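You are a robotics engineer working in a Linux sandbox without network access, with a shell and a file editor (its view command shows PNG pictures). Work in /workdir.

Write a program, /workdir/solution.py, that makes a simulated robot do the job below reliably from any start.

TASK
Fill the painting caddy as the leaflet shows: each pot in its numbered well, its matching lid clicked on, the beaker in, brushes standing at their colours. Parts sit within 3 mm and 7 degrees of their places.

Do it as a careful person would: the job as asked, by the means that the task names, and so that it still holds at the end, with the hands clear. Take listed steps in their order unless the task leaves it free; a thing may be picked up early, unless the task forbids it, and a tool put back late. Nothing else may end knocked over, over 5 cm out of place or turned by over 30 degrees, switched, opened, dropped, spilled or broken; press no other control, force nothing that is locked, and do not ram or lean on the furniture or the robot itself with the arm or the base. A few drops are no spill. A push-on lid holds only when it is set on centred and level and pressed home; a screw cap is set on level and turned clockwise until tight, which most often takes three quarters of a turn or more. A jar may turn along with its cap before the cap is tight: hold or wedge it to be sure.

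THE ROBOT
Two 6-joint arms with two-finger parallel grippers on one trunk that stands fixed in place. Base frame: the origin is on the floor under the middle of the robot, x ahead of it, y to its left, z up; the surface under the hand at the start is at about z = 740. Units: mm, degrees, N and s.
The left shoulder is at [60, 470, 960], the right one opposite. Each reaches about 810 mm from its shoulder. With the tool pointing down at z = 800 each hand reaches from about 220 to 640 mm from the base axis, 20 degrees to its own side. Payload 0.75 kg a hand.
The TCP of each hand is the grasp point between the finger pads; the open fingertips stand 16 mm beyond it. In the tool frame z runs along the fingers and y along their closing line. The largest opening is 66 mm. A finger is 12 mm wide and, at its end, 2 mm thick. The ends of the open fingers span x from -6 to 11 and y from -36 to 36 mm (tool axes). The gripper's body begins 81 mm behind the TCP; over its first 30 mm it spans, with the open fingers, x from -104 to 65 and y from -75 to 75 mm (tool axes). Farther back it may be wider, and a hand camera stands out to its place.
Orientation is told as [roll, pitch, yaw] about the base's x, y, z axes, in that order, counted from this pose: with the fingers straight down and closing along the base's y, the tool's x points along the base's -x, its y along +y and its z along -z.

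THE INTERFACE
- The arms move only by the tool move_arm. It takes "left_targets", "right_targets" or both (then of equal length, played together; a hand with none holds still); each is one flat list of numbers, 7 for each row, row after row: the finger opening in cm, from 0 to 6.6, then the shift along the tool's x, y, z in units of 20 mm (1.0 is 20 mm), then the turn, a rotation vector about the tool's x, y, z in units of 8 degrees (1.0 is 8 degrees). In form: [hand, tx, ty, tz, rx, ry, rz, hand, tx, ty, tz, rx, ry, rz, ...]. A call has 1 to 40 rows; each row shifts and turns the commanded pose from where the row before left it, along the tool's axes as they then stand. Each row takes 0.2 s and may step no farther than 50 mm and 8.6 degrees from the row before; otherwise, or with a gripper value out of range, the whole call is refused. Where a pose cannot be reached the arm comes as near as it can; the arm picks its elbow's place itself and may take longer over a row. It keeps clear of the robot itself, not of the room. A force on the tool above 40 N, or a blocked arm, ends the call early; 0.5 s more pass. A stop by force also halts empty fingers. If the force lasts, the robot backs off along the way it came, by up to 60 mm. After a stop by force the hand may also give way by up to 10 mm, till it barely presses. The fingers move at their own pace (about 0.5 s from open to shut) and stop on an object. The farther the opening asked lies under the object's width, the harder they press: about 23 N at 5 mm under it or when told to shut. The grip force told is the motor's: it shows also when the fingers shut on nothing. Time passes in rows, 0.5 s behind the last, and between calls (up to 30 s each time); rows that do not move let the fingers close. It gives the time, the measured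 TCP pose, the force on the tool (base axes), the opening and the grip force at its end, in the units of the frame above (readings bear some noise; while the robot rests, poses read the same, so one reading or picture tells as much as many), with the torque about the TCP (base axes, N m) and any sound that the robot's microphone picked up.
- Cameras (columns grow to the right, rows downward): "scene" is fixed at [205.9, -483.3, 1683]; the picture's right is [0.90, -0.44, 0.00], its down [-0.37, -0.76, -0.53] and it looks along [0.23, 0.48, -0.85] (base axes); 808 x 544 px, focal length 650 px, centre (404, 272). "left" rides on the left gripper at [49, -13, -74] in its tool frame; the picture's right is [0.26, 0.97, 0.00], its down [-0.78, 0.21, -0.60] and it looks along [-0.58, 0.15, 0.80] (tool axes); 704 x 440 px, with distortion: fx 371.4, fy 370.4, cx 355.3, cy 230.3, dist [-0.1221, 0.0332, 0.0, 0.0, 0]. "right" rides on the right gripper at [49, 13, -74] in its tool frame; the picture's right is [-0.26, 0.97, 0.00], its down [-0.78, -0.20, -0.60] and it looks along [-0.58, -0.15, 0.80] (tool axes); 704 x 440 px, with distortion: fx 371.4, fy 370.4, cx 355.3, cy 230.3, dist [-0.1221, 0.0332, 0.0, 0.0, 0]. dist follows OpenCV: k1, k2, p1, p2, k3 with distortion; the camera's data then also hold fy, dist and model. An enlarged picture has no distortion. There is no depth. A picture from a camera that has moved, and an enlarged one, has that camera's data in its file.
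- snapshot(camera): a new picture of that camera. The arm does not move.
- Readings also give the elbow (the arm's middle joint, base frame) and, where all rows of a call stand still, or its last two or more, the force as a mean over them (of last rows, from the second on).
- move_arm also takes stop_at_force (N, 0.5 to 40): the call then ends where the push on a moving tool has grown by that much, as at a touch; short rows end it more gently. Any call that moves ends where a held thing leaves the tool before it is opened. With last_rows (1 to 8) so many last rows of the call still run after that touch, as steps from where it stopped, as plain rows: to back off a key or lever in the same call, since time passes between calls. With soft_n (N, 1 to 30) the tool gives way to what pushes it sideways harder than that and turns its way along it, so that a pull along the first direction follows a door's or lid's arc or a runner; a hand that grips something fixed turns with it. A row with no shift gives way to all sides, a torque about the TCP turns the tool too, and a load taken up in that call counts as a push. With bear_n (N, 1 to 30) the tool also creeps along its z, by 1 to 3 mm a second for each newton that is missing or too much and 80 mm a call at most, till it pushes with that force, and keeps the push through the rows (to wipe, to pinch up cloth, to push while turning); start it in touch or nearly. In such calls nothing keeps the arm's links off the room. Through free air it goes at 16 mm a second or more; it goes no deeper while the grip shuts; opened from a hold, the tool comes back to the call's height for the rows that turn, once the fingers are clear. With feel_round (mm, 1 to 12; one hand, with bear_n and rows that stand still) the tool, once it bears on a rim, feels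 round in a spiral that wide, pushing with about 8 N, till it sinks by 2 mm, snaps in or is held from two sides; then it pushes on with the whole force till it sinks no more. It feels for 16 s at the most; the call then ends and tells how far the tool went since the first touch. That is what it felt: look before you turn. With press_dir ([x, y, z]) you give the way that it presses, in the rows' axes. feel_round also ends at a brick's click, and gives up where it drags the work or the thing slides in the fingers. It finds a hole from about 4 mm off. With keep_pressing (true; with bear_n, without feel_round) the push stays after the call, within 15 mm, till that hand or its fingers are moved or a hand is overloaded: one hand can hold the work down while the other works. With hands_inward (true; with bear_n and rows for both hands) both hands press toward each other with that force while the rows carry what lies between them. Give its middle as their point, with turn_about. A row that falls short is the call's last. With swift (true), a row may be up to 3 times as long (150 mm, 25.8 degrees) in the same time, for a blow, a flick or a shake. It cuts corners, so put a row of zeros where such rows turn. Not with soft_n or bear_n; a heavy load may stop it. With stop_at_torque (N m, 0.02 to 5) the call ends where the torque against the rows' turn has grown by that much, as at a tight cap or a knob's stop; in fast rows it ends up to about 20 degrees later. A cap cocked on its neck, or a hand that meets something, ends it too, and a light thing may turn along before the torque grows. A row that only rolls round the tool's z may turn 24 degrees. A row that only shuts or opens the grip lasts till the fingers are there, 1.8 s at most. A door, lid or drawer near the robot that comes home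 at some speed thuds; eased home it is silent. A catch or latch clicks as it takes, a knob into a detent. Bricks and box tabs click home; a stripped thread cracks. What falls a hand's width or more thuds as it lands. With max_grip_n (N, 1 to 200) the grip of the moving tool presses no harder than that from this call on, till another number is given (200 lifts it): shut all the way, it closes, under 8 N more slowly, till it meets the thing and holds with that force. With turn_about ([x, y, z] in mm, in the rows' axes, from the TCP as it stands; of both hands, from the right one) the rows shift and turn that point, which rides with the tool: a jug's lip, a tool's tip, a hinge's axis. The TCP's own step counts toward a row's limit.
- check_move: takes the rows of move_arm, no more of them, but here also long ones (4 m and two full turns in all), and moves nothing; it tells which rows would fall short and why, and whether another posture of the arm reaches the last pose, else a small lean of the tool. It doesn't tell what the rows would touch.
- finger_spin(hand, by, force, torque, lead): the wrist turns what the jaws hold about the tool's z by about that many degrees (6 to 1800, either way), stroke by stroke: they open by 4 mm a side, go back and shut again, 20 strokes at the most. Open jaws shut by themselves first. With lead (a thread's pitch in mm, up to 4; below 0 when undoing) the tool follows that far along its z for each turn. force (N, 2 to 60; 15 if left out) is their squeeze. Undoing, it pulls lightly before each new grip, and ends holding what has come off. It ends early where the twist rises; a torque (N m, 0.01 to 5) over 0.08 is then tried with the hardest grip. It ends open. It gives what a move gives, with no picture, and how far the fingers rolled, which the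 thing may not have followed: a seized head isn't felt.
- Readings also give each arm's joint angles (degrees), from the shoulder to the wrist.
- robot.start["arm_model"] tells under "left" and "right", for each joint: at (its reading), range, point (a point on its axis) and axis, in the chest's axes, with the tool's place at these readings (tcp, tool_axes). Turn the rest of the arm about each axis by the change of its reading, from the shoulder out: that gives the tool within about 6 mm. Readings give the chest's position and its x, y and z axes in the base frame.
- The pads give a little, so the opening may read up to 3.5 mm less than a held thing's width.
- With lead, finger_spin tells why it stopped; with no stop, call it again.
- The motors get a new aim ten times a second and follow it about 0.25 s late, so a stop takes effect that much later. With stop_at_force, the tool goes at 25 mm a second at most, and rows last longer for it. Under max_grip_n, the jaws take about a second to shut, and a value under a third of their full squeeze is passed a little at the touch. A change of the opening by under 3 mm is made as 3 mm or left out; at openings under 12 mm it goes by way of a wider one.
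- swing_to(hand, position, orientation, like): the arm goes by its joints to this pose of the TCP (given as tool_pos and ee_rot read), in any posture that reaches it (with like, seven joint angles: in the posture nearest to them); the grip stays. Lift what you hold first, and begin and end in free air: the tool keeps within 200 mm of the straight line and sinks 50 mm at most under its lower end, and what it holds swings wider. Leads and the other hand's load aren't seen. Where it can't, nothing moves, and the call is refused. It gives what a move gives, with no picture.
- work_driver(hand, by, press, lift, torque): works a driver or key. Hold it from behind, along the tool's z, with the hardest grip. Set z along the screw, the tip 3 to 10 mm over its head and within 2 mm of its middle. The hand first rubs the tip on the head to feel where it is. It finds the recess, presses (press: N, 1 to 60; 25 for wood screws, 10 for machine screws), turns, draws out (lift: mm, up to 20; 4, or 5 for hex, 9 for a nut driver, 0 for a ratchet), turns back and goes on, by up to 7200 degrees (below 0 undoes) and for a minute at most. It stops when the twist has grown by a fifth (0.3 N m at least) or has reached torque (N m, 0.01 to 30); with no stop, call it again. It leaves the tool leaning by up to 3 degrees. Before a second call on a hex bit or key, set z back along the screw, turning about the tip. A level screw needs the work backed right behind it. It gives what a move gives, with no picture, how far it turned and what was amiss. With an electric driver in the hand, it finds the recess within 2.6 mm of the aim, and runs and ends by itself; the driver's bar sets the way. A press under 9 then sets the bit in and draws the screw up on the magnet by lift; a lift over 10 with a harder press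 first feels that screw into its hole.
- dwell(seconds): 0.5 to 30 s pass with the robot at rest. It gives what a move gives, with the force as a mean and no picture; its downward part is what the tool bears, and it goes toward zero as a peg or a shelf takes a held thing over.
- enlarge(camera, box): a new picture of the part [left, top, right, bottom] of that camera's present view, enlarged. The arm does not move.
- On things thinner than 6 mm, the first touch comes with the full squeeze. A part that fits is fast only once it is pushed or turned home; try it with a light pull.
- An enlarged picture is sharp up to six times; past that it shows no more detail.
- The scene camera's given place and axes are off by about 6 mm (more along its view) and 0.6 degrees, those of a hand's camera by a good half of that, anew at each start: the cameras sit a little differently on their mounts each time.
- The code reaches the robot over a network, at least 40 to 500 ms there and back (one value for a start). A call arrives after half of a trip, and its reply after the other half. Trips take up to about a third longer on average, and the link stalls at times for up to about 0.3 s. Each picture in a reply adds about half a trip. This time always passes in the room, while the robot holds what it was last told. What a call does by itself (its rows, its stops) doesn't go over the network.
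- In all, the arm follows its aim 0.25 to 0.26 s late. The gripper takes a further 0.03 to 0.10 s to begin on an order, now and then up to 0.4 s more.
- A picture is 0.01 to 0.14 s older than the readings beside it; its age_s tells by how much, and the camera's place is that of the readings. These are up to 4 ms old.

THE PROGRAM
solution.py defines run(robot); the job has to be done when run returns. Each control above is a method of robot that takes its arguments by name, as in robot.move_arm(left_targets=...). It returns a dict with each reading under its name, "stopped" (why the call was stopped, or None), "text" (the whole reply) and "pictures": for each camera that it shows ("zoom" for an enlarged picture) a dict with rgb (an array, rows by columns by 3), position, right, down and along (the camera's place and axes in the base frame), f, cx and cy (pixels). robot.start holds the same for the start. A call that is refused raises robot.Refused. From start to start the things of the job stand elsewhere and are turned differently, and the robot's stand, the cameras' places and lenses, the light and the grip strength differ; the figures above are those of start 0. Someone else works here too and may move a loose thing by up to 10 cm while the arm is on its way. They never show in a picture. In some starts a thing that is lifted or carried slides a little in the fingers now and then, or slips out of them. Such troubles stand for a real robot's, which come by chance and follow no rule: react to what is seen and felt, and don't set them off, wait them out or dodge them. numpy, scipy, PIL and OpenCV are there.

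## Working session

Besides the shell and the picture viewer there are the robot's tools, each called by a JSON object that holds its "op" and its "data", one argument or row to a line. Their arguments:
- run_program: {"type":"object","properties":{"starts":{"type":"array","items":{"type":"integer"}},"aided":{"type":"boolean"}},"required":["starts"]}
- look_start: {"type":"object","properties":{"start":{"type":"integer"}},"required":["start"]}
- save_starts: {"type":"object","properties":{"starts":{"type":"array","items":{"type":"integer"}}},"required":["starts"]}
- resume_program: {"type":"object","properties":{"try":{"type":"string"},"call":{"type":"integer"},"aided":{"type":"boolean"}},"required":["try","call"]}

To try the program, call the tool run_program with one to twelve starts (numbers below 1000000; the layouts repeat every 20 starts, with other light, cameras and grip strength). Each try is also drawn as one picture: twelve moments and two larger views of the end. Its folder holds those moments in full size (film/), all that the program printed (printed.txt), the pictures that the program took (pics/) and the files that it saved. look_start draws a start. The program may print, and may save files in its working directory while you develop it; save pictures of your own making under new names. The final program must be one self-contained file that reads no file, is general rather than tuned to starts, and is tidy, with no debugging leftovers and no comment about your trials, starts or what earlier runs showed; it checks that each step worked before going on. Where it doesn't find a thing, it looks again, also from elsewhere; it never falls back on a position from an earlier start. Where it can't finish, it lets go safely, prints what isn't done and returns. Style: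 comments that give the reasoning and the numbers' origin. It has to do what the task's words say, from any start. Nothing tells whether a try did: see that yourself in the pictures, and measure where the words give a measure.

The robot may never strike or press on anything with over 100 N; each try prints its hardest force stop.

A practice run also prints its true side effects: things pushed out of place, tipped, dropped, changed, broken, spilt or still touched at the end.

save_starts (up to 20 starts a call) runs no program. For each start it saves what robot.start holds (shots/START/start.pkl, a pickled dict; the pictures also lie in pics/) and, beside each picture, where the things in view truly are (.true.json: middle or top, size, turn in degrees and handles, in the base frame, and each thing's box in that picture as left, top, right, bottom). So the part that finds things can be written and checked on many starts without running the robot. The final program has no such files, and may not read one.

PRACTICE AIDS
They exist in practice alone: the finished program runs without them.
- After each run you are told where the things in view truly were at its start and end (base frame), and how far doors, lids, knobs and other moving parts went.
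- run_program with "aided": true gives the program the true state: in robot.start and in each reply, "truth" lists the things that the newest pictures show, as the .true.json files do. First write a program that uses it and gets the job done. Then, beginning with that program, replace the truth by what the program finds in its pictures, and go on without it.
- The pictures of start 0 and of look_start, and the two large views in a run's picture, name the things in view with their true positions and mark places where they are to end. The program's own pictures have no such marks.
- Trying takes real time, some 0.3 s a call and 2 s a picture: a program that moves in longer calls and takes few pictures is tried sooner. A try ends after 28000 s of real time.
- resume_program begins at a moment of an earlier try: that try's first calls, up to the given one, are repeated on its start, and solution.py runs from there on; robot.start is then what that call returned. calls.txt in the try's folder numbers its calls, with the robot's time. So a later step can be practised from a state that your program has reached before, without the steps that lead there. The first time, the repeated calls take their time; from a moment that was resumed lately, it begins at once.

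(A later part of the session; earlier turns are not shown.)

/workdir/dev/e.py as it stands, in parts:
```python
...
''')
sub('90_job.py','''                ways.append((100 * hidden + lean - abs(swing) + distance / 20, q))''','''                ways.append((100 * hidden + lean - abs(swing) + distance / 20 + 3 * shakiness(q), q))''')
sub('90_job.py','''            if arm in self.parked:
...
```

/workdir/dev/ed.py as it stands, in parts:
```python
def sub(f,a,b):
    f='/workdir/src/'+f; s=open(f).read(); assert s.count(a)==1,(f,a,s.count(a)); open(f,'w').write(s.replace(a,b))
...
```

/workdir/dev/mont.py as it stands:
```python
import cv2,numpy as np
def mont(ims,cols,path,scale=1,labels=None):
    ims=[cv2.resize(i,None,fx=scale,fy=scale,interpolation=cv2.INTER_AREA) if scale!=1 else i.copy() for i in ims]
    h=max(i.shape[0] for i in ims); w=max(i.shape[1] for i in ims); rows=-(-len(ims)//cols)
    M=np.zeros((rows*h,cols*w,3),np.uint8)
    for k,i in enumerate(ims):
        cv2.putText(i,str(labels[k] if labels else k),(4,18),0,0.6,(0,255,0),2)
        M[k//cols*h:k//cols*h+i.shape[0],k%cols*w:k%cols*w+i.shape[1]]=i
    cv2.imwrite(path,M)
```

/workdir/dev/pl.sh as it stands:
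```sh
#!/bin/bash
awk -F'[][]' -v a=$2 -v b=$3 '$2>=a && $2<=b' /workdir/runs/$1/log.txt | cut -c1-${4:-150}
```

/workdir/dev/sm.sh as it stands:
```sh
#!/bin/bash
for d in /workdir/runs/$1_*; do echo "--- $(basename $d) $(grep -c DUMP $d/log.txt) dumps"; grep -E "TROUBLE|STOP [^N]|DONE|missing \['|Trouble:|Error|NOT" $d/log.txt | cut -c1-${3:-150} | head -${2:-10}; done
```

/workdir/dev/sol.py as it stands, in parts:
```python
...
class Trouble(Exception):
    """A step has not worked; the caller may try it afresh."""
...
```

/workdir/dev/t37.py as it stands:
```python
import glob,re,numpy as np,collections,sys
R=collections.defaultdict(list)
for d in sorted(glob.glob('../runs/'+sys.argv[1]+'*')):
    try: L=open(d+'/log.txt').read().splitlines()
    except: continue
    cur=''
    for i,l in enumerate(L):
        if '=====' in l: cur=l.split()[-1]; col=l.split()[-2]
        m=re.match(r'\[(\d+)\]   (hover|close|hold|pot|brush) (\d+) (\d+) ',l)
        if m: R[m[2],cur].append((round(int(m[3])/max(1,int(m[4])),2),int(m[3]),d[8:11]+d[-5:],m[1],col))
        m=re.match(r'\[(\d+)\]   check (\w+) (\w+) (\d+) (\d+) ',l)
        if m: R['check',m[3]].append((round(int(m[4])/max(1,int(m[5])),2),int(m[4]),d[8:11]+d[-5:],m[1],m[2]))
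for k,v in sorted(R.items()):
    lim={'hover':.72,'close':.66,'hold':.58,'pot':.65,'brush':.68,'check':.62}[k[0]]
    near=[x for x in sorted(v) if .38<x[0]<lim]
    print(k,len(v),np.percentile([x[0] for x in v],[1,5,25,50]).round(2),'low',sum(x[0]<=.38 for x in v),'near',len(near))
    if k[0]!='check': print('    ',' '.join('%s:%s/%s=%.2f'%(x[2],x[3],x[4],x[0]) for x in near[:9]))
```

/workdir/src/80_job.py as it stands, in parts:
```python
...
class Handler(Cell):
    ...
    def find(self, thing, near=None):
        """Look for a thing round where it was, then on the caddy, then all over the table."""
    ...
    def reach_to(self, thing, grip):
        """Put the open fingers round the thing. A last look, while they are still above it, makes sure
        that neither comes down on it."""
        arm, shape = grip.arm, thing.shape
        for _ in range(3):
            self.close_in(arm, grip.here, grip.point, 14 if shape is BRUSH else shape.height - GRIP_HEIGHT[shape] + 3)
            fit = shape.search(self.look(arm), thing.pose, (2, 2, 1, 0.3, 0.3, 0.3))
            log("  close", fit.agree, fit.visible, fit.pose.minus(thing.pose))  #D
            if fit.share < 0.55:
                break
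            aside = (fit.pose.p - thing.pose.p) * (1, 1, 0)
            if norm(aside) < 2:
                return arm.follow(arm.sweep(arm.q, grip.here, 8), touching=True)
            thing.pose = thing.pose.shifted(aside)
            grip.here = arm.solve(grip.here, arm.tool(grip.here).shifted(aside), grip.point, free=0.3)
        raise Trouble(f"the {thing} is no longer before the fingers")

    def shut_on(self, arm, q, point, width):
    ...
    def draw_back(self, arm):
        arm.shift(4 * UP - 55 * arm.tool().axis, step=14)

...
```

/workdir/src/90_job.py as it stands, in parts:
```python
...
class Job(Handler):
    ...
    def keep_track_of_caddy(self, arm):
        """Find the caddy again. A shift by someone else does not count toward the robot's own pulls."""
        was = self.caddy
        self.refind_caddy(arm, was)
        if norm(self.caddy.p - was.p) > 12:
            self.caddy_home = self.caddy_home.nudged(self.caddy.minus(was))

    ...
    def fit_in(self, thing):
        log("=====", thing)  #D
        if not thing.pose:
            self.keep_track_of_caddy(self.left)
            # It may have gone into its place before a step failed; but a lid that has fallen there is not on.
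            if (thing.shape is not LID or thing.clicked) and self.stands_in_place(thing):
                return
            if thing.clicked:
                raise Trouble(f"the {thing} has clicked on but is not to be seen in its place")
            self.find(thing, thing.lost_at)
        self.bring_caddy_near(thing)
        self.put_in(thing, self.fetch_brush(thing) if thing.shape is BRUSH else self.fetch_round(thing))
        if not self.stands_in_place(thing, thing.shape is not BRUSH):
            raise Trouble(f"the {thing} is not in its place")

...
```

{"op": "run_program", "data": {
  "starts": [4047,4053,4050,4051,4059,4043,4041,4067,4073,4046,4054,4040]
}}

```text
start 4047: the program ran to its end; ended at 1087 s after 715 calls; force stops 0; side effects: none; picture: runs/044_start4047/film.png
truly, at the start (base frame, mm): painting caddy middle [524.0, 14.0, 764.0], turned -89.0 degrees; yellow paint pot middle [535.0, 294.0, 758.0], turned -80.0 degrees; orange paint pot middle [381.0, 339.0, 758.0], turned -136.0 degrees; red paint pot middle [602.0, 457.0, 758.0], turned -58.0 degrees; pink paint pot middle [390.0, 221.0, 758.0], turned -143.0 degrees; purple paint pot middle [440.0, 446.0, 758.0], turned -93.0 degrees; blue paint pot middle [471.0, 371.0, 758.0], turned -101.0 degrees; green paint pot middle [474.0, 279.0, 758.0], turned -114.0 degrees; black paint pot middle [660.0, 140.0, 758.0], turned -61.0 degrees; rinse beaker middle [623.0, 284.0, 775.0], turned -58.0 degrees; teal class brush middle [458.0, -417.0, 756.0], turned -95.0 degrees; white class brush middle [454.0, -460.0, 756.0], turned -95.0 degrees; orange class brush middle [462.0, -372.0, 756.0], turned -95.0 degrees; yellow pot lid middle [532.0, -285.0, 745.0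], turned -103.0 degrees; orange pot lid middle [652.0, -120.0, 745.0], turned -66.0 degrees; red pot lid middle [391.0, -224.0, 745.0], turned -115.0 degrees
truly, at the end (base frame, mm): painting caddy middle [521.0, 19.0, 764.0], turned -92.0 degrees; yellow paint pot middle [567.0, 145.0, 774.0], turned -78.0 degrees; orange paint pot middle [565.0, 89.0, 774.0], turned -151.0 degrees; red paint pot middle [563.0, 33.0, 774.0], turned -96.0 degrees; pink paint pot middle [562.0, -23.0, 774.0], turned -165.0 degrees; purple paint pot middle [498.0, 147.0, 774.0], turned -126.0 degrees; blue paint pot middle [497.0, 91.0, 774.0], turned -128.0 degrees; green paint pot middle [495.0, 35.0, 774.0], turned -134.0 degrees; black paint pot middle [494.0, -21.0, 774.0], turned -96.0 degrees; rinse beaker middle [488.0, -97.0, 791.0], turned -92.0 degrees; teal class brush middle [571.0, -69.0, 836.0], turned -39.0 degrees; white class brush middle [569.0, -99.0, 836.0], turned -67.0 degrees; orange class brush middle [569.0, -128.0, 836.0], turned -44.0 degrees; yellow pot lid middle [567.0, 145.0, 790.0], turned -48.0 degrees; orange pot lid middle [565.0, 89.0, 790.0], turned -10.0 degrees; red pot lid middle [563.0, 33.0, 790.0], turned -99.0 degrees
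The caddy is filled.

start 4053: the program ran to its end; ended at 1165 s after 718 calls; force stops 0; side effects: none; picture: runs/044_start4053/film.png
truly, at the start (base frame, mm): painting caddy middle [527.0, -16.0, 764.0], turned -90.0 degrees; yellow paint pot middle [568.0, 278.0, 758.0], turned -79.0 degrees; orange paint pot middle [368.0, 327.0, 758.0], turned -98.0 degrees; red paint pot middle [651.0, 404.0, 758.0], turned -85.0 degrees; pink paint pot middle [444.0, 190.0, 758.0], turned -108.0 degrees; purple paint pot middle [381.0, 441.0, 758.0], turned -67.0 degrees; blue paint pot middle [595.0, 401.0, 758.0], turned -68.0 degrees; green paint pot middle [464.0, 305.0, 758.0], turned -103.0 degrees; black paint pot middle [585.0, 190.0, 758.0], turned -104.0 degrees; rinse beaker middle [659.0, 148.0, 775.0], turned -54.0 degrees; teal class brush middle [572.0, -418.0, 756.0], turned -106.0 degrees; white class brush middle [561.0, -460.0, 756.0], turned -106.0 degrees; orange class brush middle [584.0, -375.0, 756.0], turned -106.0 degrees; yellow pot lid middle [520.0, -304.0, 745.0], turned -88.0 degrees; orange pot lid middle [648.0, -116.0, 745.0], turned -101.0 degrees; red pot lid middle [352.0, -100.0, 745.0], turned -59.0 degrees
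truly, at the end (base frame, mm): painting caddy middle [519.0, 4.0, 764.0], turned -98.0 degrees; yellow paint pot middle [579.0, 124.0, 774.0], turned -93.0 degrees; orange paint pot middle [571.0, 70.0, 774.0], turned -126.0 degrees; red paint pot middle [562.0, 14.0, 774.0], turned -136.0 degrees; pink paint pot middle [555.0, -42.0, 774.0], turned -134.0 degrees; purple paint pot middle [512.0, 134.0, 774.0], turned -101.0 degrees; blue paint pot middle [503.0, 80.0, 774.0], turned -119.0 degrees; green paint pot middle [495.0, 24.0, 774.0], turned -126.0 degrees; black paint pot middle [487.0, -31.0, 774.0], turned -110.0 degrees; rinse beaker middle [472.0, -106.0, 791.0], turned -81.0 degrees; teal class brush middle [558.0, -88.0, 836.0], turned -23.0 degrees; white class brush middle [554.0, -118.0, 836.0], turned -70.0 degrees; orange class brush middle [549.0, -148.0, 836.0], turned -42.0 degrees; yellow pot lid middle [579.0, 124.0, 790.0], turned -75.0 degrees; orange pot lid middle [570.0, 70.0, 790.0], turned -62.0 degrees; red pot lid middle [562.0, 14.0, 790.0], turned -52.0 degrees
The caddy is filled.

start 4050: the program ran to its end; ended at 1037 s after 772 calls; force stops 0; side effects: none; picture: runs/044_start4050/film.png
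truly, at the start (base frame, mm): painting caddy middle [628.0, 90.0, 764.0], turned -91.0 degrees; yellow paint pot middle [545.0, 383.0, 758.0], turned -77.0 degrees; orange paint pot middle [443.0, 460.0, 758.0], turned -118.0 degrees; red paint pot middle [580.0, 527.0, 758.0], turned -34.0 degrees; pink paint pot middle [449.0, 217.0, 758.0], turned -127.0 degrees; purple paint pot middle [343.0, 469.0, 758.0], turned -132.0 degrees; blue paint pot middle [618.0, 450.0, 758.0], turned -84.0 degrees; green paint pot middle [450.0, 368.0, 758.0], turned -143.0 degrees; black paint pot middle [492.0, 307.0, 758.0], turned -74.0 degrees; rinse beaker middle [766.0, 301.0, 775.0], turned -98.0 degrees; teal class brush middle [560.0, -314.0, 756.0], turned -121.0 degrees; white class brush middle [538.0, -352.0, 756.0], turned -121.0 degrees; orange class brush middle [583.0, -276.0, 756.0], turned -121.0 degrees; yellow pot lid middle [503.0, -56.0, 745.0], turned -71.0 degrees; orange pot lid middle [679.0, -111.0, 745.0], turned -83.0 degrees; red pot lid middle [328.0, -35.0, 745.0], turned -84.0 degrees
truly, at the end (base frame, mm): painting caddy middle [605.0, 103.0, 764.0], turned -103.0 degrees; yellow paint pot middle [676.0, 218.0, 774.0], turned -89.0 degrees; orange paint pot middle [662.0, 164.0, 774.0], turned -129.0 degrees; red paint pot middle [649.0, 109.0, 774.0], turned -57.0 degrees; pink paint pot middle [637.0, 54.0, 774.0], turned -145.0 degrees; purple paint pot middle [609.0, 234.0, 774.0], turned -156.0 degrees; blue paint pot middle [596.0, 180.0, 774.0], turned -96.0 degrees; green paint pot middle [583.0, 125.0, 774.0], turned -132.0 degrees; black paint pot middle [570.0, 70.0, 774.0], turned -107.0 degrees; rinse beaker middle [548.0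, -3.0, 791.0], turned -128.0 degrees; teal class brush middle [636.0, 8.0, 836.0], turned -41.0 degrees; white class brush middle [628.0, -21.0, 836.0], turned -69.0 degrees; orange class brush middle [622.0, -51.0, 836.0], turned -39.0 degrees; yellow pot lid middle [676.0, 218.0, 790.0], turned -29.0 degrees; orange pot lid middle [662.0, 164.0, 790.0], turned -19.0 degrees; red pot lid middle [649.0, 109.0, 790.0], turned -38.0 degrees
The caddy is filled.

start 4051: the program ran to its end; ended at 1089 s after 756 calls; force stops 0; side effects: none; picture: runs/044_start4051/film.png
truly, at the start (base frame, mm): painting caddy middle [605.0, 101.0, 764.0], turned -70.0 degrees; yellow paint pot middle [531.0, 386.0, 758.0], turned -78.0 degrees; orange paint pot middle [410.0, 423.0, 758.0], turned -78.0 degrees; red paint pot middle [600.0, 521.0, 758.0], turned -69.0 degrees; pink paint pot middle [394.0, 310.0, 758.0], turned -117.0 degrees; purple paint pot middle [350.0, 501.0, 758.0], turned -101.0 degrees; blue paint pot middle [679.0, 435.0, 758.0], turned -88.0 degrees; green paint pot middle [594.0, 433.0, 758.0], turned -152.0 degrees; black paint pot middle [551.0, 323.0, 758.0], turned -51.0 degrees; rinse beaker middle [644.0, 326.0, 775.0], turned -88.0 degrees; teal class brush middle [427.0, -314.0, 756.0], turned -123.0 degrees; white class brush middle [403.0, -351.0, 756.0], turned -123.0 degrees; orange class brush middle [452.0, -277.0, 756.0], turned -123.0 degrees; yellow pot lid middle [401.0, -55.0, 745.0], turned -98.0 degrees; orange pot lid middle [690.0, -117.0, 745.0], turned -86.0 degrees; red pot lid middle [345.0, -28.0, 745.0], turned -91.0 degrees
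truly, at the end (base frame, mm): painting caddy middle [576.0, 90.0, 764.0], turned -81.0 degrees; yellow paint pot middle [597.0, 223.0, 774.0], turned -91.0 degrees; orange paint pot middle [606.0, 167.0, 774.0], turned -100.0 degrees; red paint pot middle [615.0, 112.0, 774.0], turned -108.0 degrees; pink paint pot middle [624.0, 57.0, 774.0], turned -143.0 degrees; purple paint pot middle [530.0, 212.0, 774.0], turned -120.0 degrees; blue paint pot middle [539.0, 157.0, 774.0], turned -117.0 degrees; green paint pot middle [548.0, 102.0, 774.0], turned 175.0 degrees; black paint pot middle [556.0, 47.0, 774.0], turned -77.0 degrees; rinse beaker middle [565.0, -29.0, 791.0], turned -119.0 degrees; teal class brush middle [641.0, 14.0, 836.0], turned -36.0 degrees; white class brush middle [646.0, -16.0, 836.0], turned -69.0 degrees; orange class brush middle [648.0, -46.0, 836.0], turned -35.0 degrees; yellow pot lid middle [597.0, 223.0, 790.0], turned -65.0 degrees; orange pot lid middle [606.0, 167.0, 790.0], turned -38.0 degrees; red pot lid middle [615.0, 112.0, 790.0], turned -80.0 degrees
A step has not worked: the black lid is no longer before the fingers.
The caddy is filled.

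start 4059: the program ran to its end; ended at 1138 s after 708 calls; force stops 0; side effects: none; picture: runs/044_start4059/film.png
truly, at the start (base frame, mm): painting caddy middle [626.0, 100.0, 764.0], turned -80.0 degrees; yellow paint pot middle [572.0, 387.0, 758.0], turned -80.0 degrees; orange paint pot middle [370.0, 465.0, 758.0], turned -74.0 degrees; red paint pot middle [575.0, 559.0, 758.0], turned -83.0 degrees; pink paint pot middle [392.0, 250.0, 758.0], turned -94.0 degrees; purple paint pot middle [388.0, 408.0, 758.0], turned -110.0 degrees; blue paint pot middle [547.0, 462.0, 758.0], turned -75.0 degrees; green paint pot middle [502.0, 380.0, 758.0], turned -95.0 degrees; black paint pot middle [448.0, 251.0, 758.0], turned -87.0 degrees; rinse beaker middle [664.0, 332.0, 775.0], turned -87.0 degrees; teal class brush middle [471.0, -338.0, 756.0], turned -88.0 degrees; white class brush middle [473.0, -382.0, 756.0], turned -88.0 degrees; orange class brush middle [470.0, -293.0, 756.0], turned -88.0 degrees; yellow pot lid middle [522.0, -186.0, 745.0], turned -106.0 degrees; orange pot lid middle [651.0, -131.0, 745.0], turned -90.0 degrees; red pot lid middle [397.0, -88.0, 745.0], turned -74.0 degrees
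truly, at the end (base frame, mm): painting caddy middle [596.0, 104.0, 764.0], turned -95.0 degrees; yellow paint pot middle [650.0, 227.0, 774.0], turned -93.0 degrees; orange paint pot middle [645.0, 171.0, 774.0], turned -86.0 degrees; red paint pot middle [639.0, 115.0, 774.0], turned -141.0 degrees; pink paint pot middle [634.0, 60.0, 774.0], turned -82.0 degrees; purple paint pot middle [582.0, 234.0, 774.0], turned -124.0 degrees; blue paint pot middle [577.0, 177.0, 774.0], turned -118.0 degrees; green paint pot middle [572.0, 122.0, 774.0], turned -133.0 degrees; black paint pot middle [566.0, 66.0, 774.0], turned -110.0 degrees; rinse beaker middle [556.0, -9.0, 791.0], turned -118.0 degrees; teal class brush middle [640.0, 13.0, 836.0], turned -37.0 degrees; white class brush middle [637.0, -16.0, 836.0], turned -65.0 degrees; orange class brush middle [634.0, -46.0, 836.0], turned -42.0 degrees; yellow pot lid middle [650.0, 227.0, 790.0], turned -41.0 degrees; orange pot lid middle [645.0, 171.0, 790.0], turned -60.0 degrees; red pot lid middle [639.0, 115.0, 790.0], turned -77.0 degrees
The caddy is filled.

start 4043: the program ran to its end; ended at 998 s after 709 calls; force stops 0; side effects: none; picture: runs/044_start4043/film.png
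truly, at the start (base frame, mm): painting caddy middle [615.0, 108.0, 764.0], turned -85.0 degrees; yellow paint pot middle [407.0, 297.0, 758.0], turned -109.0 degrees; orange paint pot middle [400.0, 462.0, 758.0], turned -108.0 degrees; red paint pot middle [630.0, 518.0, 758.0], turned -79.0 degrees; pink paint pot middle [340.0, 280.0, 758.0], turned -156.0 degrees; purple paint pot middle [487.0, 511.0, 758.0], turned -103.0 degrees; blue paint pot middle [570.0, 439.0, 758.0], turned -41.0 degrees; green paint pot middle [431.0, 367.0, 758.0], turned -127.0 degrees; black paint pot middle [566.0, 359.0, 758.0], turned -80.0 degrees; rinse beaker middle [649.0, 346.0, 775.0], turned -94.0 degrees; teal class brush middle [508.0, -324.0, 756.0], turned -67.0 degrees; white class brush middle [525.0, -365.0, 756.0], turned -67.0 degrees; orange class brush middle [491.0, -283.0, 756.0], turned -67.0 degrees; yellow pot lid middle [517.0, -203.0, 745.0], turned -96.0 degrees; orange pot lid middle [663.0, -106.0, 745.0], turned -98.0 degrees; red pot lid middle [420.0, -87.0, 745.0], turned -100.0 degrees
truly, at the end (base frame, mm): painting caddy middle [595.0, 102.0, 764.0], turned -93.0 degrees; yellow paint pot middle [644.0, 228.0, 774.0], turned -114.0 degrees; orange paint pot middle [641.0, 172.0, 774.0], turned -149.0 degrees; red paint pot middle [638.0, 115.0, 774.0], turned -130.0 degrees; pink paint pot middle [635.0, 60.0, 774.0], turned -172.0 degrees; purple paint pot middle [576.0, 231.0, 774.0], turned -134.0 degrees; blue paint pot middle [573.0, 175.0, 774.0], turned -82.0 degrees; green paint pot middle [570.0, 119.0, 774.0], turned -164.0 degrees; black paint pot middle [567.0, 64.0, 774.0], turned -107.0 degrees; rinse beaker middle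 [559.0, -13.0, 791.0], turned -126.0 degrees; teal class brush middle [642.0, 14.0, 836.0], turned -19.0 degrees; white class brush middle [641.0, -16.0, 836.0], turned -68.0 degrees; orange class brush middle [639.0, -46.0, 836.0], turned -43.0 degrees; yellow pot lid middle [644.0, 228.0, 790.0], turned -72.0 degrees; orange pot lid middle [641.0, 172.0, 790.0], turned -63.0 degrees; red pot lid middle [638.0, 115.0, 790.0], turned -105.0 degrees
The caddy is filled.

start 4041: the program ran to its end; ended at 1275 s after 822 calls; force stops 0; side effects: none; picture: runs/044_start4041/film.png
truly, at the start (base frame, mm): painting caddy middle [587.0, 88.0, 764.0], turned -86.0 degrees; yellow paint pot middle [554.0, 396.0, 758.0], turned -89.0 degrees; orange paint pot middle [365.0, 422.0, 758.0], turned -115.0 degrees; red paint pot middle [458.0, 456.0, 758.0], turned -52.0 degrees; pink paint pot middle [381.0, 273.0, 758.0], turned -144.0 degrees; purple paint pot middle [599.0, 535.0, 758.0], turned -114.0 degrees; blue paint pot middle [588.0, 468.0, 758.0], turned -71.0 degrees; green paint pot middle [460.0, 366.0, 758.0], turned -136.0 degrees; black paint pot middle [508.0, 296.0, 758.0], turned -63.0 degrees; rinse beaker middle [618.0, 315.0, 775.0], turned -103.0 degrees; teal class brush middle [655.0, -314.0, 756.0], turned -120.0 degrees; white class brush middle [633.0, -352.0, 756.0], turned -120.0 degrees; orange class brush middle [678.0, -275.0, 756.0], turned -120.0 degrees; yellow pot lid middle [527.0, -227.0, 745.0], turned -91.0 degrees; orange pot lid middle [666.0, -120.0, 745.0], turned -81.0 degrees; red pot lid middle [443.0, -59.0, 745.0], turned -115.0 degrees
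truly, at the end (base frame, mm): painting caddy middle [584.0, 98.0, 764.0], turned -89.0 degrees; yellow paint pot middle [623.0, 227.0, 774.0], turned -119.0 degrees; orange paint pot middle [625.0, 170.0, 774.0], turned -147.0 degrees; red paint pot middle [626.0, 115.0, 774.0], turned -95.0 degrees; pink paint pot middle [627.0, 59.0, 774.0], turned -174.0 degrees; purple paint pot middle [556.0, 225.0, 774.0], turned -147.0 degrees; blue paint pot middle [557.0, 169.0, 774.0], turned -117.0 degrees; green paint pot middle [558.0, 114.0, 774.0], turned -156.0 degrees; black paint pot middle [559.0, 57.0, 774.0], turned -81.0 degrees; rinse beaker middle [556.0, -19.0, 791.0], turned -132.0 degrees; teal class brush middle [638.0, 13.0, 836.0], turned -8.0 degrees; white class brush middle [638.0, -17.0, 836.0], turned -114.0 degrees; orange class brush middle [639.0, -47.0, 836.0], turned -39.0 degrees; yellow pot lid middle [623.0, 227.0, 790.0], turned -34.0 degrees; orange pot lid middle [625.0, 170.0, 790.0], turned -46.0 degrees; red pot lid middle [626.0, 115.0, 790.0], turned -108.0 degrees
The caddy is filled.

start 4067: the program ran to its end; ended at 1301 s after 768 calls; force stops 0; side effects: none; picture: runs/044_start4067/film.png
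truly, at the start (base frame, mm): painting caddy middle [524.0, 14.0, 764.0], turned -89.0 degrees; yellow paint pot middle [535.0, 294.0, 758.0], turned -80.0 degrees; orange paint pot middle [381.0, 339.0, 758.0], turned -136.0 degrees; red paint pot middle [602.0, 457.0, 758.0], turned -58.0 degrees; pink paint pot middle [390.0, 221.0, 758.0], turned -143.0 degrees; purple paint pot middle [440.0, 446.0, 758.0], turned -93.0 degrees; blue paint pot middle [471.0, 371.0, 758.0], turned -101.0 degrees; green paint pot middle [474.0, 279.0, 758.0], turned -114.0 degrees; black paint pot middle [660.0, 140.0, 758.0], turned -61.0 degrees; rinse beaker middle [623.0, 284.0, 775.0], turned -58.0 degrees; teal class brush middle [458.0, -417.0, 756.0], turned -95.0 degrees; white class brush middle [454.0, -460.0, 756.0], turned -95.0 degrees; orange class brush middle [462.0, -372.0, 756.0], turned -95.0 degrees; yellow pot lid middle [532.0, -285.0, 745.0], turned -103.0 degrees; orange pot lid middle [652.0, -120.0, 745.0], turned -66.0 degrees; red pot lid middle [391.0, -224.0, 745.0], turned -115.0 degrees
truly, at the end (base frame, mm): painting caddy middle [505.0, 25.0, 764.0], turned -99.0 degrees; yellow paint pot middle [567.0, 145.0, 774.0], turned -98.0 degrees; orange paint pot middle [558.0, 89.0, 774.0], turned -173.0 degrees; red paint pot middle [548.0, 35.0, 774.0], turned -104.0 degrees; pink paint pot middle [539.0, -21.0, 774.0], turned -173.0 degrees; purple paint pot middle [500.0, 156.0, 774.0], turned -133.0 degrees; blue paint pot middle [491.0, 100.0, 774.0], turned -132.0 degrees; green paint pot middle [482.0, 45.0, 774.0], turned -142.0 degrees; black paint pot middle [472.0, -10.0, 774.0], turned -88.0 degrees; rinse beaker middle [456.0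, -84.0, 791.0], turned -94.0 degrees; teal class brush middle [542.0, -68.0, 836.0], turned -35.0 degrees; white class brush middle [537.0, -97.0, 836.0], turned -67.0 degrees; orange class brush middle [532.0, -127.0, 836.0], turned -42.0 degrees; yellow pot lid middle [567.0, 145.0, 790.0], turned -54.0 degrees; orange pot lid middle [558.0, 89.0, 790.0], turned -39.0 degrees; red pot lid middle [548.0, 35.0, 790.0], turned -96.0 degrees
A step has not worked: the blue pot is no longer before the fingers.
The caddy is filled.

start 4073: the program ran to its end; ended at 1012 s after 737 calls; force stops 0; side effects: none; picture: runs/044_start4073/film.png
truly, at the start (base frame, mm): painting caddy middle [527.0, -16.0, 764.0], turned -90.0 degrees; yellow paint pot middle [568.0, 278.0, 758.0], turned -79.0 degrees; orange paint pot middle [368.0, 327.0, 758.0], turned -98.0 degrees; red paint pot middle [651.0, 404.0, 758.0], turned -85.0 degrees; pink paint pot middle [444.0, 190.0, 758.0], turned -108.0 degrees; purple paint pot middle [381.0, 441.0, 758.0], turned -67.0 degrees; blue paint pot middle [595.0, 401.0, 758.0], turned -68.0 degrees; green paint pot middle [464.0, 305.0, 758.0], turned -103.0 degrees; black paint pot middle [585.0, 190.0, 758.0], turned -104.0 degrees; rinse beaker middle [659.0, 148.0, 775.0], turned -54.0 degrees; teal class brush middle [572.0, -418.0, 756.0], turned -106.0 degrees; white class brush middle [561.0, -460.0, 756.0], turned -106.0 degrees; orange class brush middle [584.0, -375.0, 756.0], turned -106.0 degrees; yellow pot lid middle [520.0, -304.0, 745.0], turned -88.0 degrees; orange pot lid middle [648.0, -116.0, 745.0], turned -101.0 degrees; red pot lid middle [352.0, -100.0, 745.0], turned -59.0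 degrees
truly, at the end (base frame, mm): painting caddy middle [517.0, 7.0, 764.0], turned -99.0 degrees; yellow paint pot middle [578.0, 127.0, 774.0], turned -105.0 degrees; orange paint pot middle [569.0, 72.0, 774.0], turned -82.0 degrees; red paint pot middle [562.0, 17.0, 774.0], turned -136.0 degrees; pink paint pot middle [553.0, -38.0, 774.0], turned -130.0 degrees; purple paint pot middle [511.0, 138.0, 774.0], turned -99.0 degrees; blue paint pot middle [503.0, 82.0, 774.0], turned -102.0 degrees; green paint pot middle [494.0, 26.0, 774.0], turned -125.0 degrees; black paint pot middle [485.0, -29.0, 774.0], turned -143.0 degrees; rinse beaker middle [471.0, -103.0, 791.0], turned -81.0 degrees; teal class brush middle [556.0, -85.0, 836.0], turned -26.0 degrees; white class brush middle [552.0, -115.0, 836.0], turned -65.0 degrees; orange class brush middle [548.0, -145.0, 836.0], turned -42.0 degrees; yellow pot lid middle [578.0, 127.0, 790.0], turned -72.0 degrees; orange pot lid middle [569.0, 72.0, 790.0], turned -60.0 degrees; red pot lid middle [562.0, 17.0, 790.0], turned -54.0 degrees
A step has not worked: the blue lid is no longer before the fingers.
The caddy is filled.

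start 4046: the program ran to its end; ended at 1039 s after 745 calls; force stops 0; side effects: none; picture: runs/044_start4046/film.png
truly, at the start (base frame, mm): painting caddy middle [607.0, 103.0, 764.0], turned -100.0 degrees; yellow paint pot middle [561.0, 396.0, 758.0], turned -81.0 degrees; orange paint pot middle [407.0, 358.0, 758.0], turned -96.0 degrees; red paint pot middle [632.0, 527.0, 758.0], turned -57.0 degrees; pink paint pot middle [355.0, 243.0, 758.0], turned -136.0 degrees; purple paint pot middle [399.0, 478.0, 758.0], turned -78.0 degrees; blue paint pot middle [541.0, 494.0, 758.0], turned -26.0 degrees; green paint pot middle [340.0, 341.0, 758.0], turned -147.0 degrees; black paint pot middle [441.0, 294.0, 758.0], turned -118.0 degrees; rinse beaker middle [768.0, 297.0, 775.0], turned -105.0 degrees; teal class brush middle [683.0, -337.0, 756.0], turned -87.0 degrees; white class brush middle [685.0, -381.0, 756.0], turned -87.0 degrees; orange class brush middle [680.0, -292.0, 756.0], turned -87.0 degrees; yellow pot lid middle [535.0, -213.0, 745.0], turned -94.0 degrees; orange pot lid middle [657.0, -109.0, 745.0], turned -67.0 degrees; red pot lid middle [391.0, -22.0, 745.0], turned -55.0 degrees
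truly, at the end (base frame, mm): painting caddy middle [607.0, 103.0, 764.0], turned -100.0 degrees; yellow paint pot middle [671.0, 222.0, 774.0], turned -96.0 degrees; orange paint pot middle [661.0, 167.0, 774.0], turned -91.0 degrees; red paint pot middle [651.0, 112.0, 774.0], turned -81.0 degrees; pink paint pot middle [642.0, 56.0, 774.0], turned -119.0 degrees; purple paint pot middle [603.0, 234.0, 774.0], turned -119.0 degrees; blue paint pot middle [594.0, 179.0, 774.0], turned -72.0 degrees; green paint pot middle [584.0, 123.0, 774.0], turned -171.0 degrees; black paint pot middle [575.0, 68.0, 774.0], turned -147.0 degrees; rinse beaker middle [558.0, -6.0, 791.0], turned -135.0 degrees; teal class brush middle [644.0, 10.0, 836.0], turned -64.0 degrees; white class brush middle [639.0, -20.0, 836.0], turned -68.0 degrees; orange class brush middle [634.0, -49.0, 836.0], turned -39.0 degrees; yellow pot lid middle [671.0, 222.0, 790.0], turned -36.0 degrees; orange pot lid middle [661.0, 167.0, 790.0], turned -48.0 degrees; red pot lid middle [651.0, 112.0, 790.0], turned -48.0 degrees
The caddy is filled.

start 4054: the program ran to its end; ended at 1039 s after 756 calls; force stops 0; side effects: none; picture: runs/044_start4054/film.png
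truly, at the start (base frame, mm): painting caddy middle [598.0, 105.0, 764.0], turned -100.0 degrees; yellow paint pot middle [644.0, 426.0, 758.0], turned -58.0 degrees; orange paint pot middle [373.0, 335.0, 758.0], turned -138.0 degrees; red paint pot middle [524.0, 512.0, 758.0], turned -20.0 degrees; pink paint pot middle [402.0, 206.0, 758.0], turned -116.0 degrees; purple paint pot middle [416.0, 471.0, 758.0], turned -127.0 degrees; blue paint pot middle [584.0, 474.0, 758.0], turned -62.0 degrees; green paint pot middle [521.0, 441.0, 758.0], turned -90.0 degrees; black paint pot middle [475.0, 328.0, 758.0], turned -109.0 degrees; rinse beaker middle [600.0, 332.0, 775.0], turned -101.0 degrees; teal class brush middle [538.0, -349.0, 756.0], turned -90.0 degrees; white class brush middle [538.0, -393.0, 756.0], turned -90.0 degrees; orange class brush middle [538.0, -304.0, 756.0], turned -90.0 degrees; yellow pot lid middle [518.0, -184.0, 745.0], turned -92.0 degrees; orange pot lid middle [691.0, -120.0, 745.0], turned -93.0 degrees; red pot lid middle [362.0, -39.0, 745.0], turned -64.0 degrees
truly, at the end (base frame, mm): painting caddy middle [598.0, 105.0, 764.0], turned -100.0 degrees; yellow paint pot middle [661.0, 224.0, 774.0], turned -60.0 degrees; orange paint pot middle [651.0, 169.0, 774.0], turned -127.0 degrees; red paint pot middle [641.0, 114.0, 774.0], turned -43.0 degrees; pink paint pot middle [632.0, 58.0, 774.0], turned -98.0 degrees; purple paint pot middle [593.0, 235.0, 774.0], turned -152.0 degrees; blue paint pot middle [584.0, 180.0, 774.0], turned -75.0 degrees; green paint pot middle [575.0, 125.0, 774.0], turned -136.0 degrees; black paint pot middle [566.0, 70.0, 774.0], turned -144.0 degrees; rinse beaker middle [548.0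, -4.0, 791.0], turned -130.0 degrees; teal class brush middle [634.0, 12.0, 836.0], turned -27.0 degrees; white class brush middle [629.0, -18.0, 836.0], turned -69.0 degrees; orange class brush middle [624.0, -48.0, 836.0], turned -67.0 degrees; yellow pot lid middle [661.0, 224.0, 790.0], turned -37.0 degrees; orange pot lid middle [651.0, 169.0, 790.0], turned -72.0 degrees; red pot lid middle [641.0, 114.0, 790.0], turned -52.0 degrees
The caddy is filled.

start 4040: the program ran to its end; ended at 1412 s after 823 calls; force stops 0; side effects: none; picture: runs/044_start4040/film.png
truly, at the start (base frame, mm): painting caddy middle [569.0, 119.0, 764.0], turned -90.0 degrees; yellow paint pot middle [617.0, 434.0, 758.0], turned -98.0 degrees; orange paint pot middle [412.0, 464.0, 758.0], turned -72.0 degrees; red paint pot middle [606.0, 523.0, 758.0], turned -56.0 degrees; pink paint pot middle [392.0, 295.0, 758.0], turned -135.0 degrees; purple paint pot middle [503.0, 530.0, 758.0], turned -95.0 degrees; blue paint pot middle [529.0, 384.0, 758.0], turned -33.0 degrees; green paint pot middle [448.0, 395.0, 758.0], turned -84.0 degrees; black paint pot middle [558.0, 326.0, 758.0], turned -92.0 degrees; rinse beaker middle [701.0, 379.0, 775.0], turned -99.0 degrees; teal class brush middle [624.0, -332.0, 756.0], turned -96.0 degrees; white class brush middle [620.0, -376.0, 756.0], turned -96.0 degrees; orange class brush middle [629.0, -287.0, 756.0], turned -96.0 degrees; yellow pot lid middle [525.0, -202.0, 745.0], turned -80.0 degrees; orange pot lid middle [655.0, -87.0, 745.0], turned -73.0 degrees; red pot lid middle [432.0, -4.0, 745.0], turned -113.0 degrees
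truly, at the end (base frame, mm): painting caddy middle [569.0, 119.0, 764.0], turned -90.0 degrees; yellow paint pot middle [610.0, 247.0, 774.0], turned -117.0 degrees; orange paint pot middle [611.0, 190.0, 774.0], turned -113.0 degrees; red paint pot middle [611.0, 134.0, 774.0], turned -109.0 degrees; pink paint pot middle [610.0, 79.0, 774.0], turned -151.0 degrees; purple paint pot middle [543.0, 247.0, 774.0], turned -128.0 degrees; blue paint pot middle [543.0, 191.0, 774.0], turned -67.0 degrees; green paint pot middle [543.0, 134.0, 774.0], turned -123.0 degrees; black paint pot middle [543.0, 79.0, 774.0], turned -115.0 degrees; rinse beaker middle [539.0, 3.0, 791.0], turned -136.0 degrees; teal class brush middle [621.0, 33.0, 836.0], turned -6.0 degrees; white class brush middle [621.0, 3.0, 836.0], turned -36.0 degrees; orange class brush middle [621.0, -27.0, 836.0], turned -69.0 degrees; yellow pot lid middle [610.0, 247.0, 790.0], turned -16.0 degrees; orange pot lid middle [611.0, 190.0, 790.0], turned -16.0 degrees; red pot lid middle [611.0, 134.0, 790.0], turned -108.0 degrees
The caddy is filled.
```

```bash
cd /workdir/dev; bash sm.sh 044 6 170; grep -h -E "^\[[0-9]+\] tow" ../runs/044_*/log.txt | cut -c1-140; cat ends.py; python3 ends.py 044; ls -la ../tmp/*.png | tail -3
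```

```text
--- 044_start4040 21 dumps
[823] DONE []
--- 044_start4041 21 dumps
[822] DONE []
--- 044_start4043 21 dumps
[709] DONE []
--- 044_start4046 21 dumps
[745] DONE []
--- 044_start4047 21 dumps
[715] DONE []
--- 044_start4050 21 dumps
[772] DONE []
--- 044_start4051 21 dumps
[573] TROUBLE the black lid is no longer before the fingers
[756] DONE []
--- 044_start4053 21 dumps
[718] DONE []
--- 044_start4054 21 dumps
[756] DONE []
--- 044_start4059 21 dumps
[708] DONE []
--- 044_start4067 21 dumps
[210] TROUBLE the blue pot is no longer before the fingers
[768] DONE []
--- 044_start4073 21 dumps
[83] TROUBLE the blue lid is no longer before the fingers
[737] DONE []
[73] tow right [150. -30.  26.] 12.408620974749851 5 [-6.66 12.95  0.    0.    0.   -2.84] 0
[52] tow right [150. -30.  26.] 32.2689501046583 11 [-24.08  -3.61   0.     0.     0.    -7.59] 0
[47] tow right [150. -30.  26.] 12.657616113255813 4 [-5.16  9.98  0.    0.    0.   -2.36] 0
[49] tow right [150. -30.  26.] 31.420571852680382 13 [-22.38  19.25   0.     0.     0.    -8.86] 0
[81] tow right [150. -30.  26.] 13.08026655325682 6 [-23.84  17.39   0.01   0.     0.   -12.1 ] 0
[49] tow right [150. -30.  26.] 49.463881917106505 15 [-30.48 -13.27   0.     0.     0.   -10.34] 0
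[65] tow right [150. -30.  26.] 14.246177738105075 5 [-30.64  -9.79  -0.01   0.     0.   -11.31] 0
[53] tow right [150. -30.  26.] 31.191015520793144 11 [-13.93  26.62   0.     0.     0.    -6.65] 0
[49] tow right [150. -30.  26.] 45.459071749803115 19 [-41.31  -5.08   0.     0.     0.   -13.16] 0
[77] tow right [150. -30.  26.] 18.352902116386872 9 [-35.18   7.93  -0.09   0.     0.   -14.04] 0
[51] tow right [150. -30.  26.] 13.059493984789128 5 [-6.43 12.42  0.    0.    0.   -2.96] 0
[324] tow right [150. -30.  26.] 3.939136510112462 13 [-26.67  23.88  -0.01   0.     0.   -11.73] 0
[47] tow right [150. -30.  26.] 31.329545595792865 11 [-13.94  26.62   0.     0.     0.    -6.65] 0
[86] tow right [150. -30.  26.] 31.329545595792865 11 [-13.94  26.62   0.     0.     0.    -6.65] 0
"""montage of the last inspection pictures of each start of a run"""
import sys,glob,base,cv2,show
from mont import mont
S=[]
for d in sorted(glob.glob('../runs/%s_*'%sys.argv[1])):
    run=d.split('/')[-1]; L=[s for s in show.shots(run) if 'inspect' in s[0]]
    if L: S.append((run[-4:],base.img(L[-2][1])))
mont([cv2.resize(s[1],(704,440),interpolation=cv2.INTER_AREA) for s in S],4,'/workdir/tmp/m.png',0.56,[s[0] for s in S])
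-rw-r--r-- 1 agent agent 3467659 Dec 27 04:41 ../tmp/m16.png
-rw-r--r-- 1 agent agent 3282650 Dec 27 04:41 ../tmp/m4.png
-rw-r--r-- 1 agent agent 3661424 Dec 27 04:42 ../tmp/m8.png
```

View /workdir/tmp/m.png

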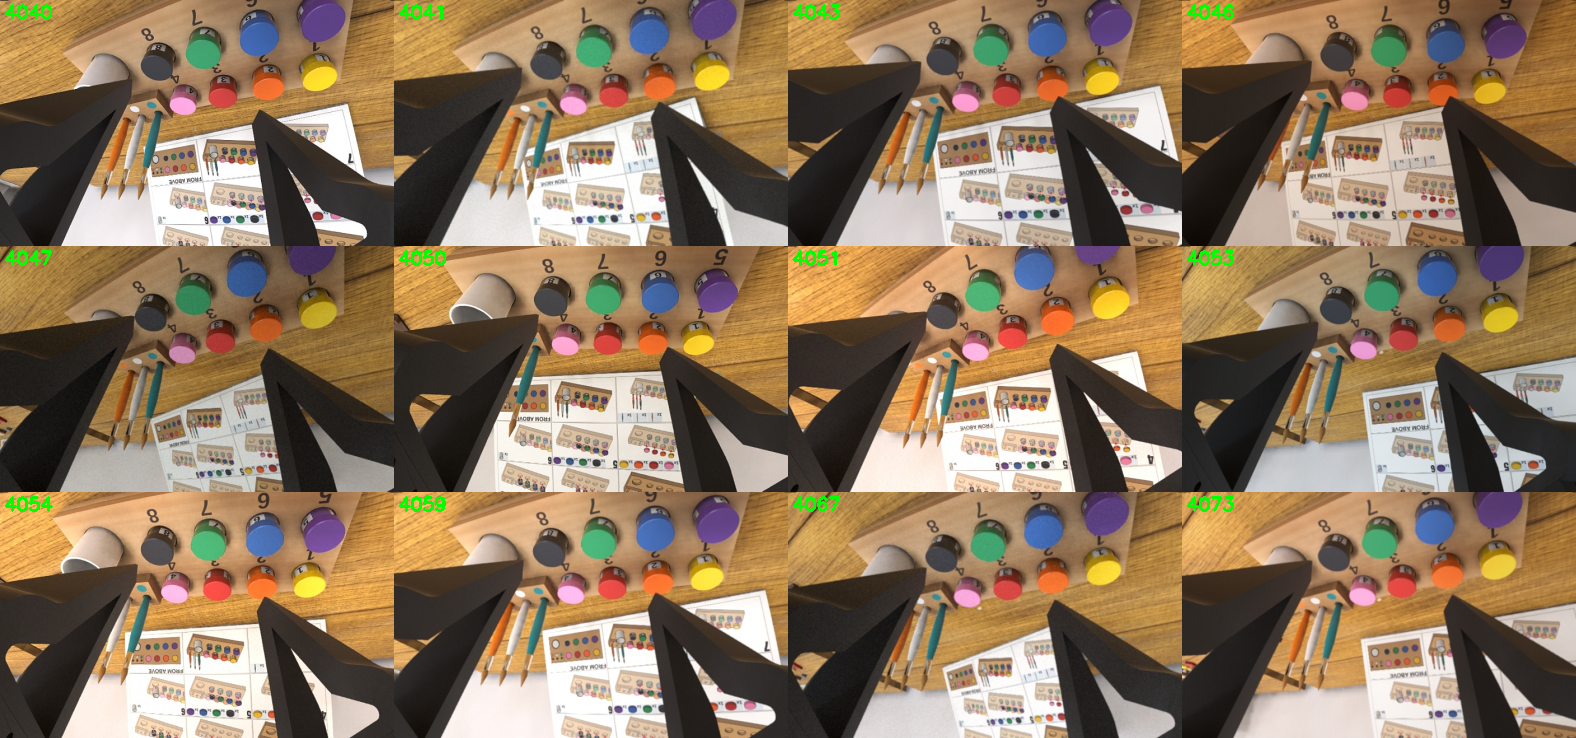

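```bash
cd /workdir/dev; bash pl.sh 044_start4073 45 100 170 | grep -v -E "hold|close|pushed"; cat ../src/30_camera.py | head -0; python3 t37.py 044 2>&1 | tail -30
```

```text
[45]   seen white brush [ 483.1  -439.85  755.31] 108 112 351 
[45]   seen teal brush [ 495.22 -397.3   756.54] 106 112 341 
[45]   seen orange brush [ 507.17 -353.86  757.16] 105 112 337 
[47]   seen yellow lid [ 519.62 -305.82  739.83] 70 74 426 [ 0.07  1.01 -0.32]
[47] DUMP survey
[47] ===== yellow pot
[47] tow right [150. -30.  26.] 31.329545595792865 11 [-13.94  26.62   0.     0.     0.    -6.65] 0
[47] relay pink pot left [400. 180. 740.] 0
[50]   hover 86 97 [-1.12 -0.05  0.25] pink
[55]   shut [ 0.39 -0.21 -0.24] 30.6
[63] relay black pot left [360. 220. 740.] 0
[65]   hover 85 102 [-0.43 -0.05  0.2 ] black
[70]   shut [-0.57  0.09 -0.75] 30.6
[78] relay blue lid right [380.   0. 740.] 0
[81]   hover 70 71 [-0.33  1.4   0.53] blue
[83] TROUBLE the blue lid is no longer before the fingers
[86] ===== yellow pot
[86] tow right [150. -30.  26.] 31.329545595792865 11 [-13.94  26.62   0.     0.     0.    -6.65] 0
[88]   caddy_in 116 129 [-0.35  0.43  0.09  0.02  0.1   0.05]
[92]   shut [0.47 1.11 0.8 ] 19.9
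[94]   towed 2 [-7.04 11.66  0.32]
[95]   towed 4 [-6.94 11.56  0.32]
[96]   towed 6 [-6.57 10.75  0.35]
[97]   towed 8 [-3.41  6.34  0.44]
[98]   towed 10 [-0.   1.4  0.1]
('check', 'beaker') 36 [0.   0.   0.97 0.99] low 4 near 0
('check', 'brush') 112 [0.   0.   0.   0.86] low 39 near 0
('check', 'lid') 203 [0.   0.84 0.9  0.93] low 9 near 0
('check', 'pot') 99 [0.2  0.84 0.89 0.92] low 3 near 0
('close', 'beaker') 12 [0.86 0.88 0.92 0.98] low 0 near 0
     
('close', 'brush') 38 [0.73 0.76 0.78 0.81] low 0 near 0
     
('close', 'lid') 177 [0.88 0.9  0.93 0.96] low 0 near 1
     044t4051:573/black=0.43
('close', 'pot') 105 [0.4  0.84 0.9  0.94] low 2 near 0
     
('hold', 'beaker') 12 [0.79 0.8  0.85 0.9 ] low 0 near 0
     
('hold', 'brush') 50 [0.68 0.71 0.78 0.85] low 0 near 0
     
('hold', 'lid') 174 [0.84 0.87 0.93 0.96] low 0 near 0
     
('hold', 'pot') 105 [0.64 0.73 0.78 0.84] low 0 near 0
     
('hover', 'beaker') 12 [0.87 0.88 0.9  0.99] low 0 near 0
     
('hover', 'brush') 36 [0.72 0.75 0.81 0.84] low 0 near 0
     
('hover', 'lid') 178 [0.43 0.92 0.95 0.97] low 1 near 2
     044t4051:578/black=0.41 044t4046:367/pink=0.44
('hover', 'pot') 107 [0.23 0.79 0.87 0.91] low 3 near 0
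     
('pot', 'lid') 96 [0.81 0.84 0.88 0.91] low 0 near 0
     
```

```bash
cd /workdir/dev; python3 - <<'EOF'
from ed import *
sub('80_job.py','''        raise Trouble(f"the {thing} is no longer before the fingers")
''','''        was, thing.pose = thing.pose, None
        self.draw_back(arm)
        self.find(thing, was.p)
        raise Trouble(f"the {thing} was no longer before the fingers")
''')
sub('90_job.py','''        if not thing.pose:
            self.keep_track_of_caddy(self.left)
''','''        if not thing.pose:
            self.keep_track_of_caddy(self.left)
''')
EOF
grep -n "class Thing" -A18 ../src/50_things.py; python3 build.py final; python3 lint.py; cd ..; wc -l solution.py; grep -n -i -E "\blog\(|dump\(|mark\(|#D|open\(|pickle|truth|import " solution.py; grep -n -i -E "(#|\"\"\").*(trial|earlier|\brun[s]?\b|\bstart [0-9]|tried|practice|layout)" solution.py; python3 -c "import solution"; sed -n 1,24p solution.py
```

```text
281:class Thing:
282-    def __init__(self, shape, colour, place):
283-        self.shape, self.colour = shape, colour
284-        self.place = place          # where its foot belongs, in the caddy's frame
285-        self.pose = None            # where it was last seen or put
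286-        self.seen_from = math.inf   # from how far
287-        self.match = 0.0            # and how well its outline fitted
288-        self.lost_at = None         # where it has left the fingers
289-        self.placed = False
290-        self.clicked = False        # for a lid: whether it has been heard to snap on
291-        self.lies_at = RACK_HEIGHT  # for a brush: the height of its axis over the table
292-
293-    def __str__(self):
294-        return f"{self.colour} {self.shape.name}"
2276 lines; longest 120 over 120: 0
unused def run
2276 solution.py
8:import itertools
9:import math
11:import cv2
12:import numpy as np
677:        light = cv2.GaussianBlur(np.log(brightness(rgb) + 12), (0, 0), 1.3)
853:    logs = cv2.GaussianBlur(np.log(rgb + 15), (0, 0), 0.7)
946:        logs, slope = np.log(colours + 40), points[shown]
590:# Its frame lies on the table under its middle: x runs from well 1 to well 4, y from the row 5-8 to the
969:    """Its z axis runs from the handle's end to the bristles."""
"""Fill the painting caddy: the pots, their lids, the beaker and the brushes, in the leaflet's order.

The arms are soft and their readings are some degrees off, so each hand's camera first calibrates its
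arm on the caddy. Things are found and measured by fitting their outlines to the edges in the pictures.
The left hand fills the wells and presses the lids on; the right one passes it what lies too far away,
and stands the brushes up. Each thing is looked at before it is taken, in the fingers, and in its place.
"""
import itertools
import math

import cv2
import numpy as np

cv2.setNumThreads(1)

# ---------------------------------------------------------------- geometry
# Lengths are in mm and angles in degrees throughout.

TABLE = 740.0
UP = np.array([0.0, 0.0, 1.0])
DEG = math.pi / 180


def vec(*values):
```

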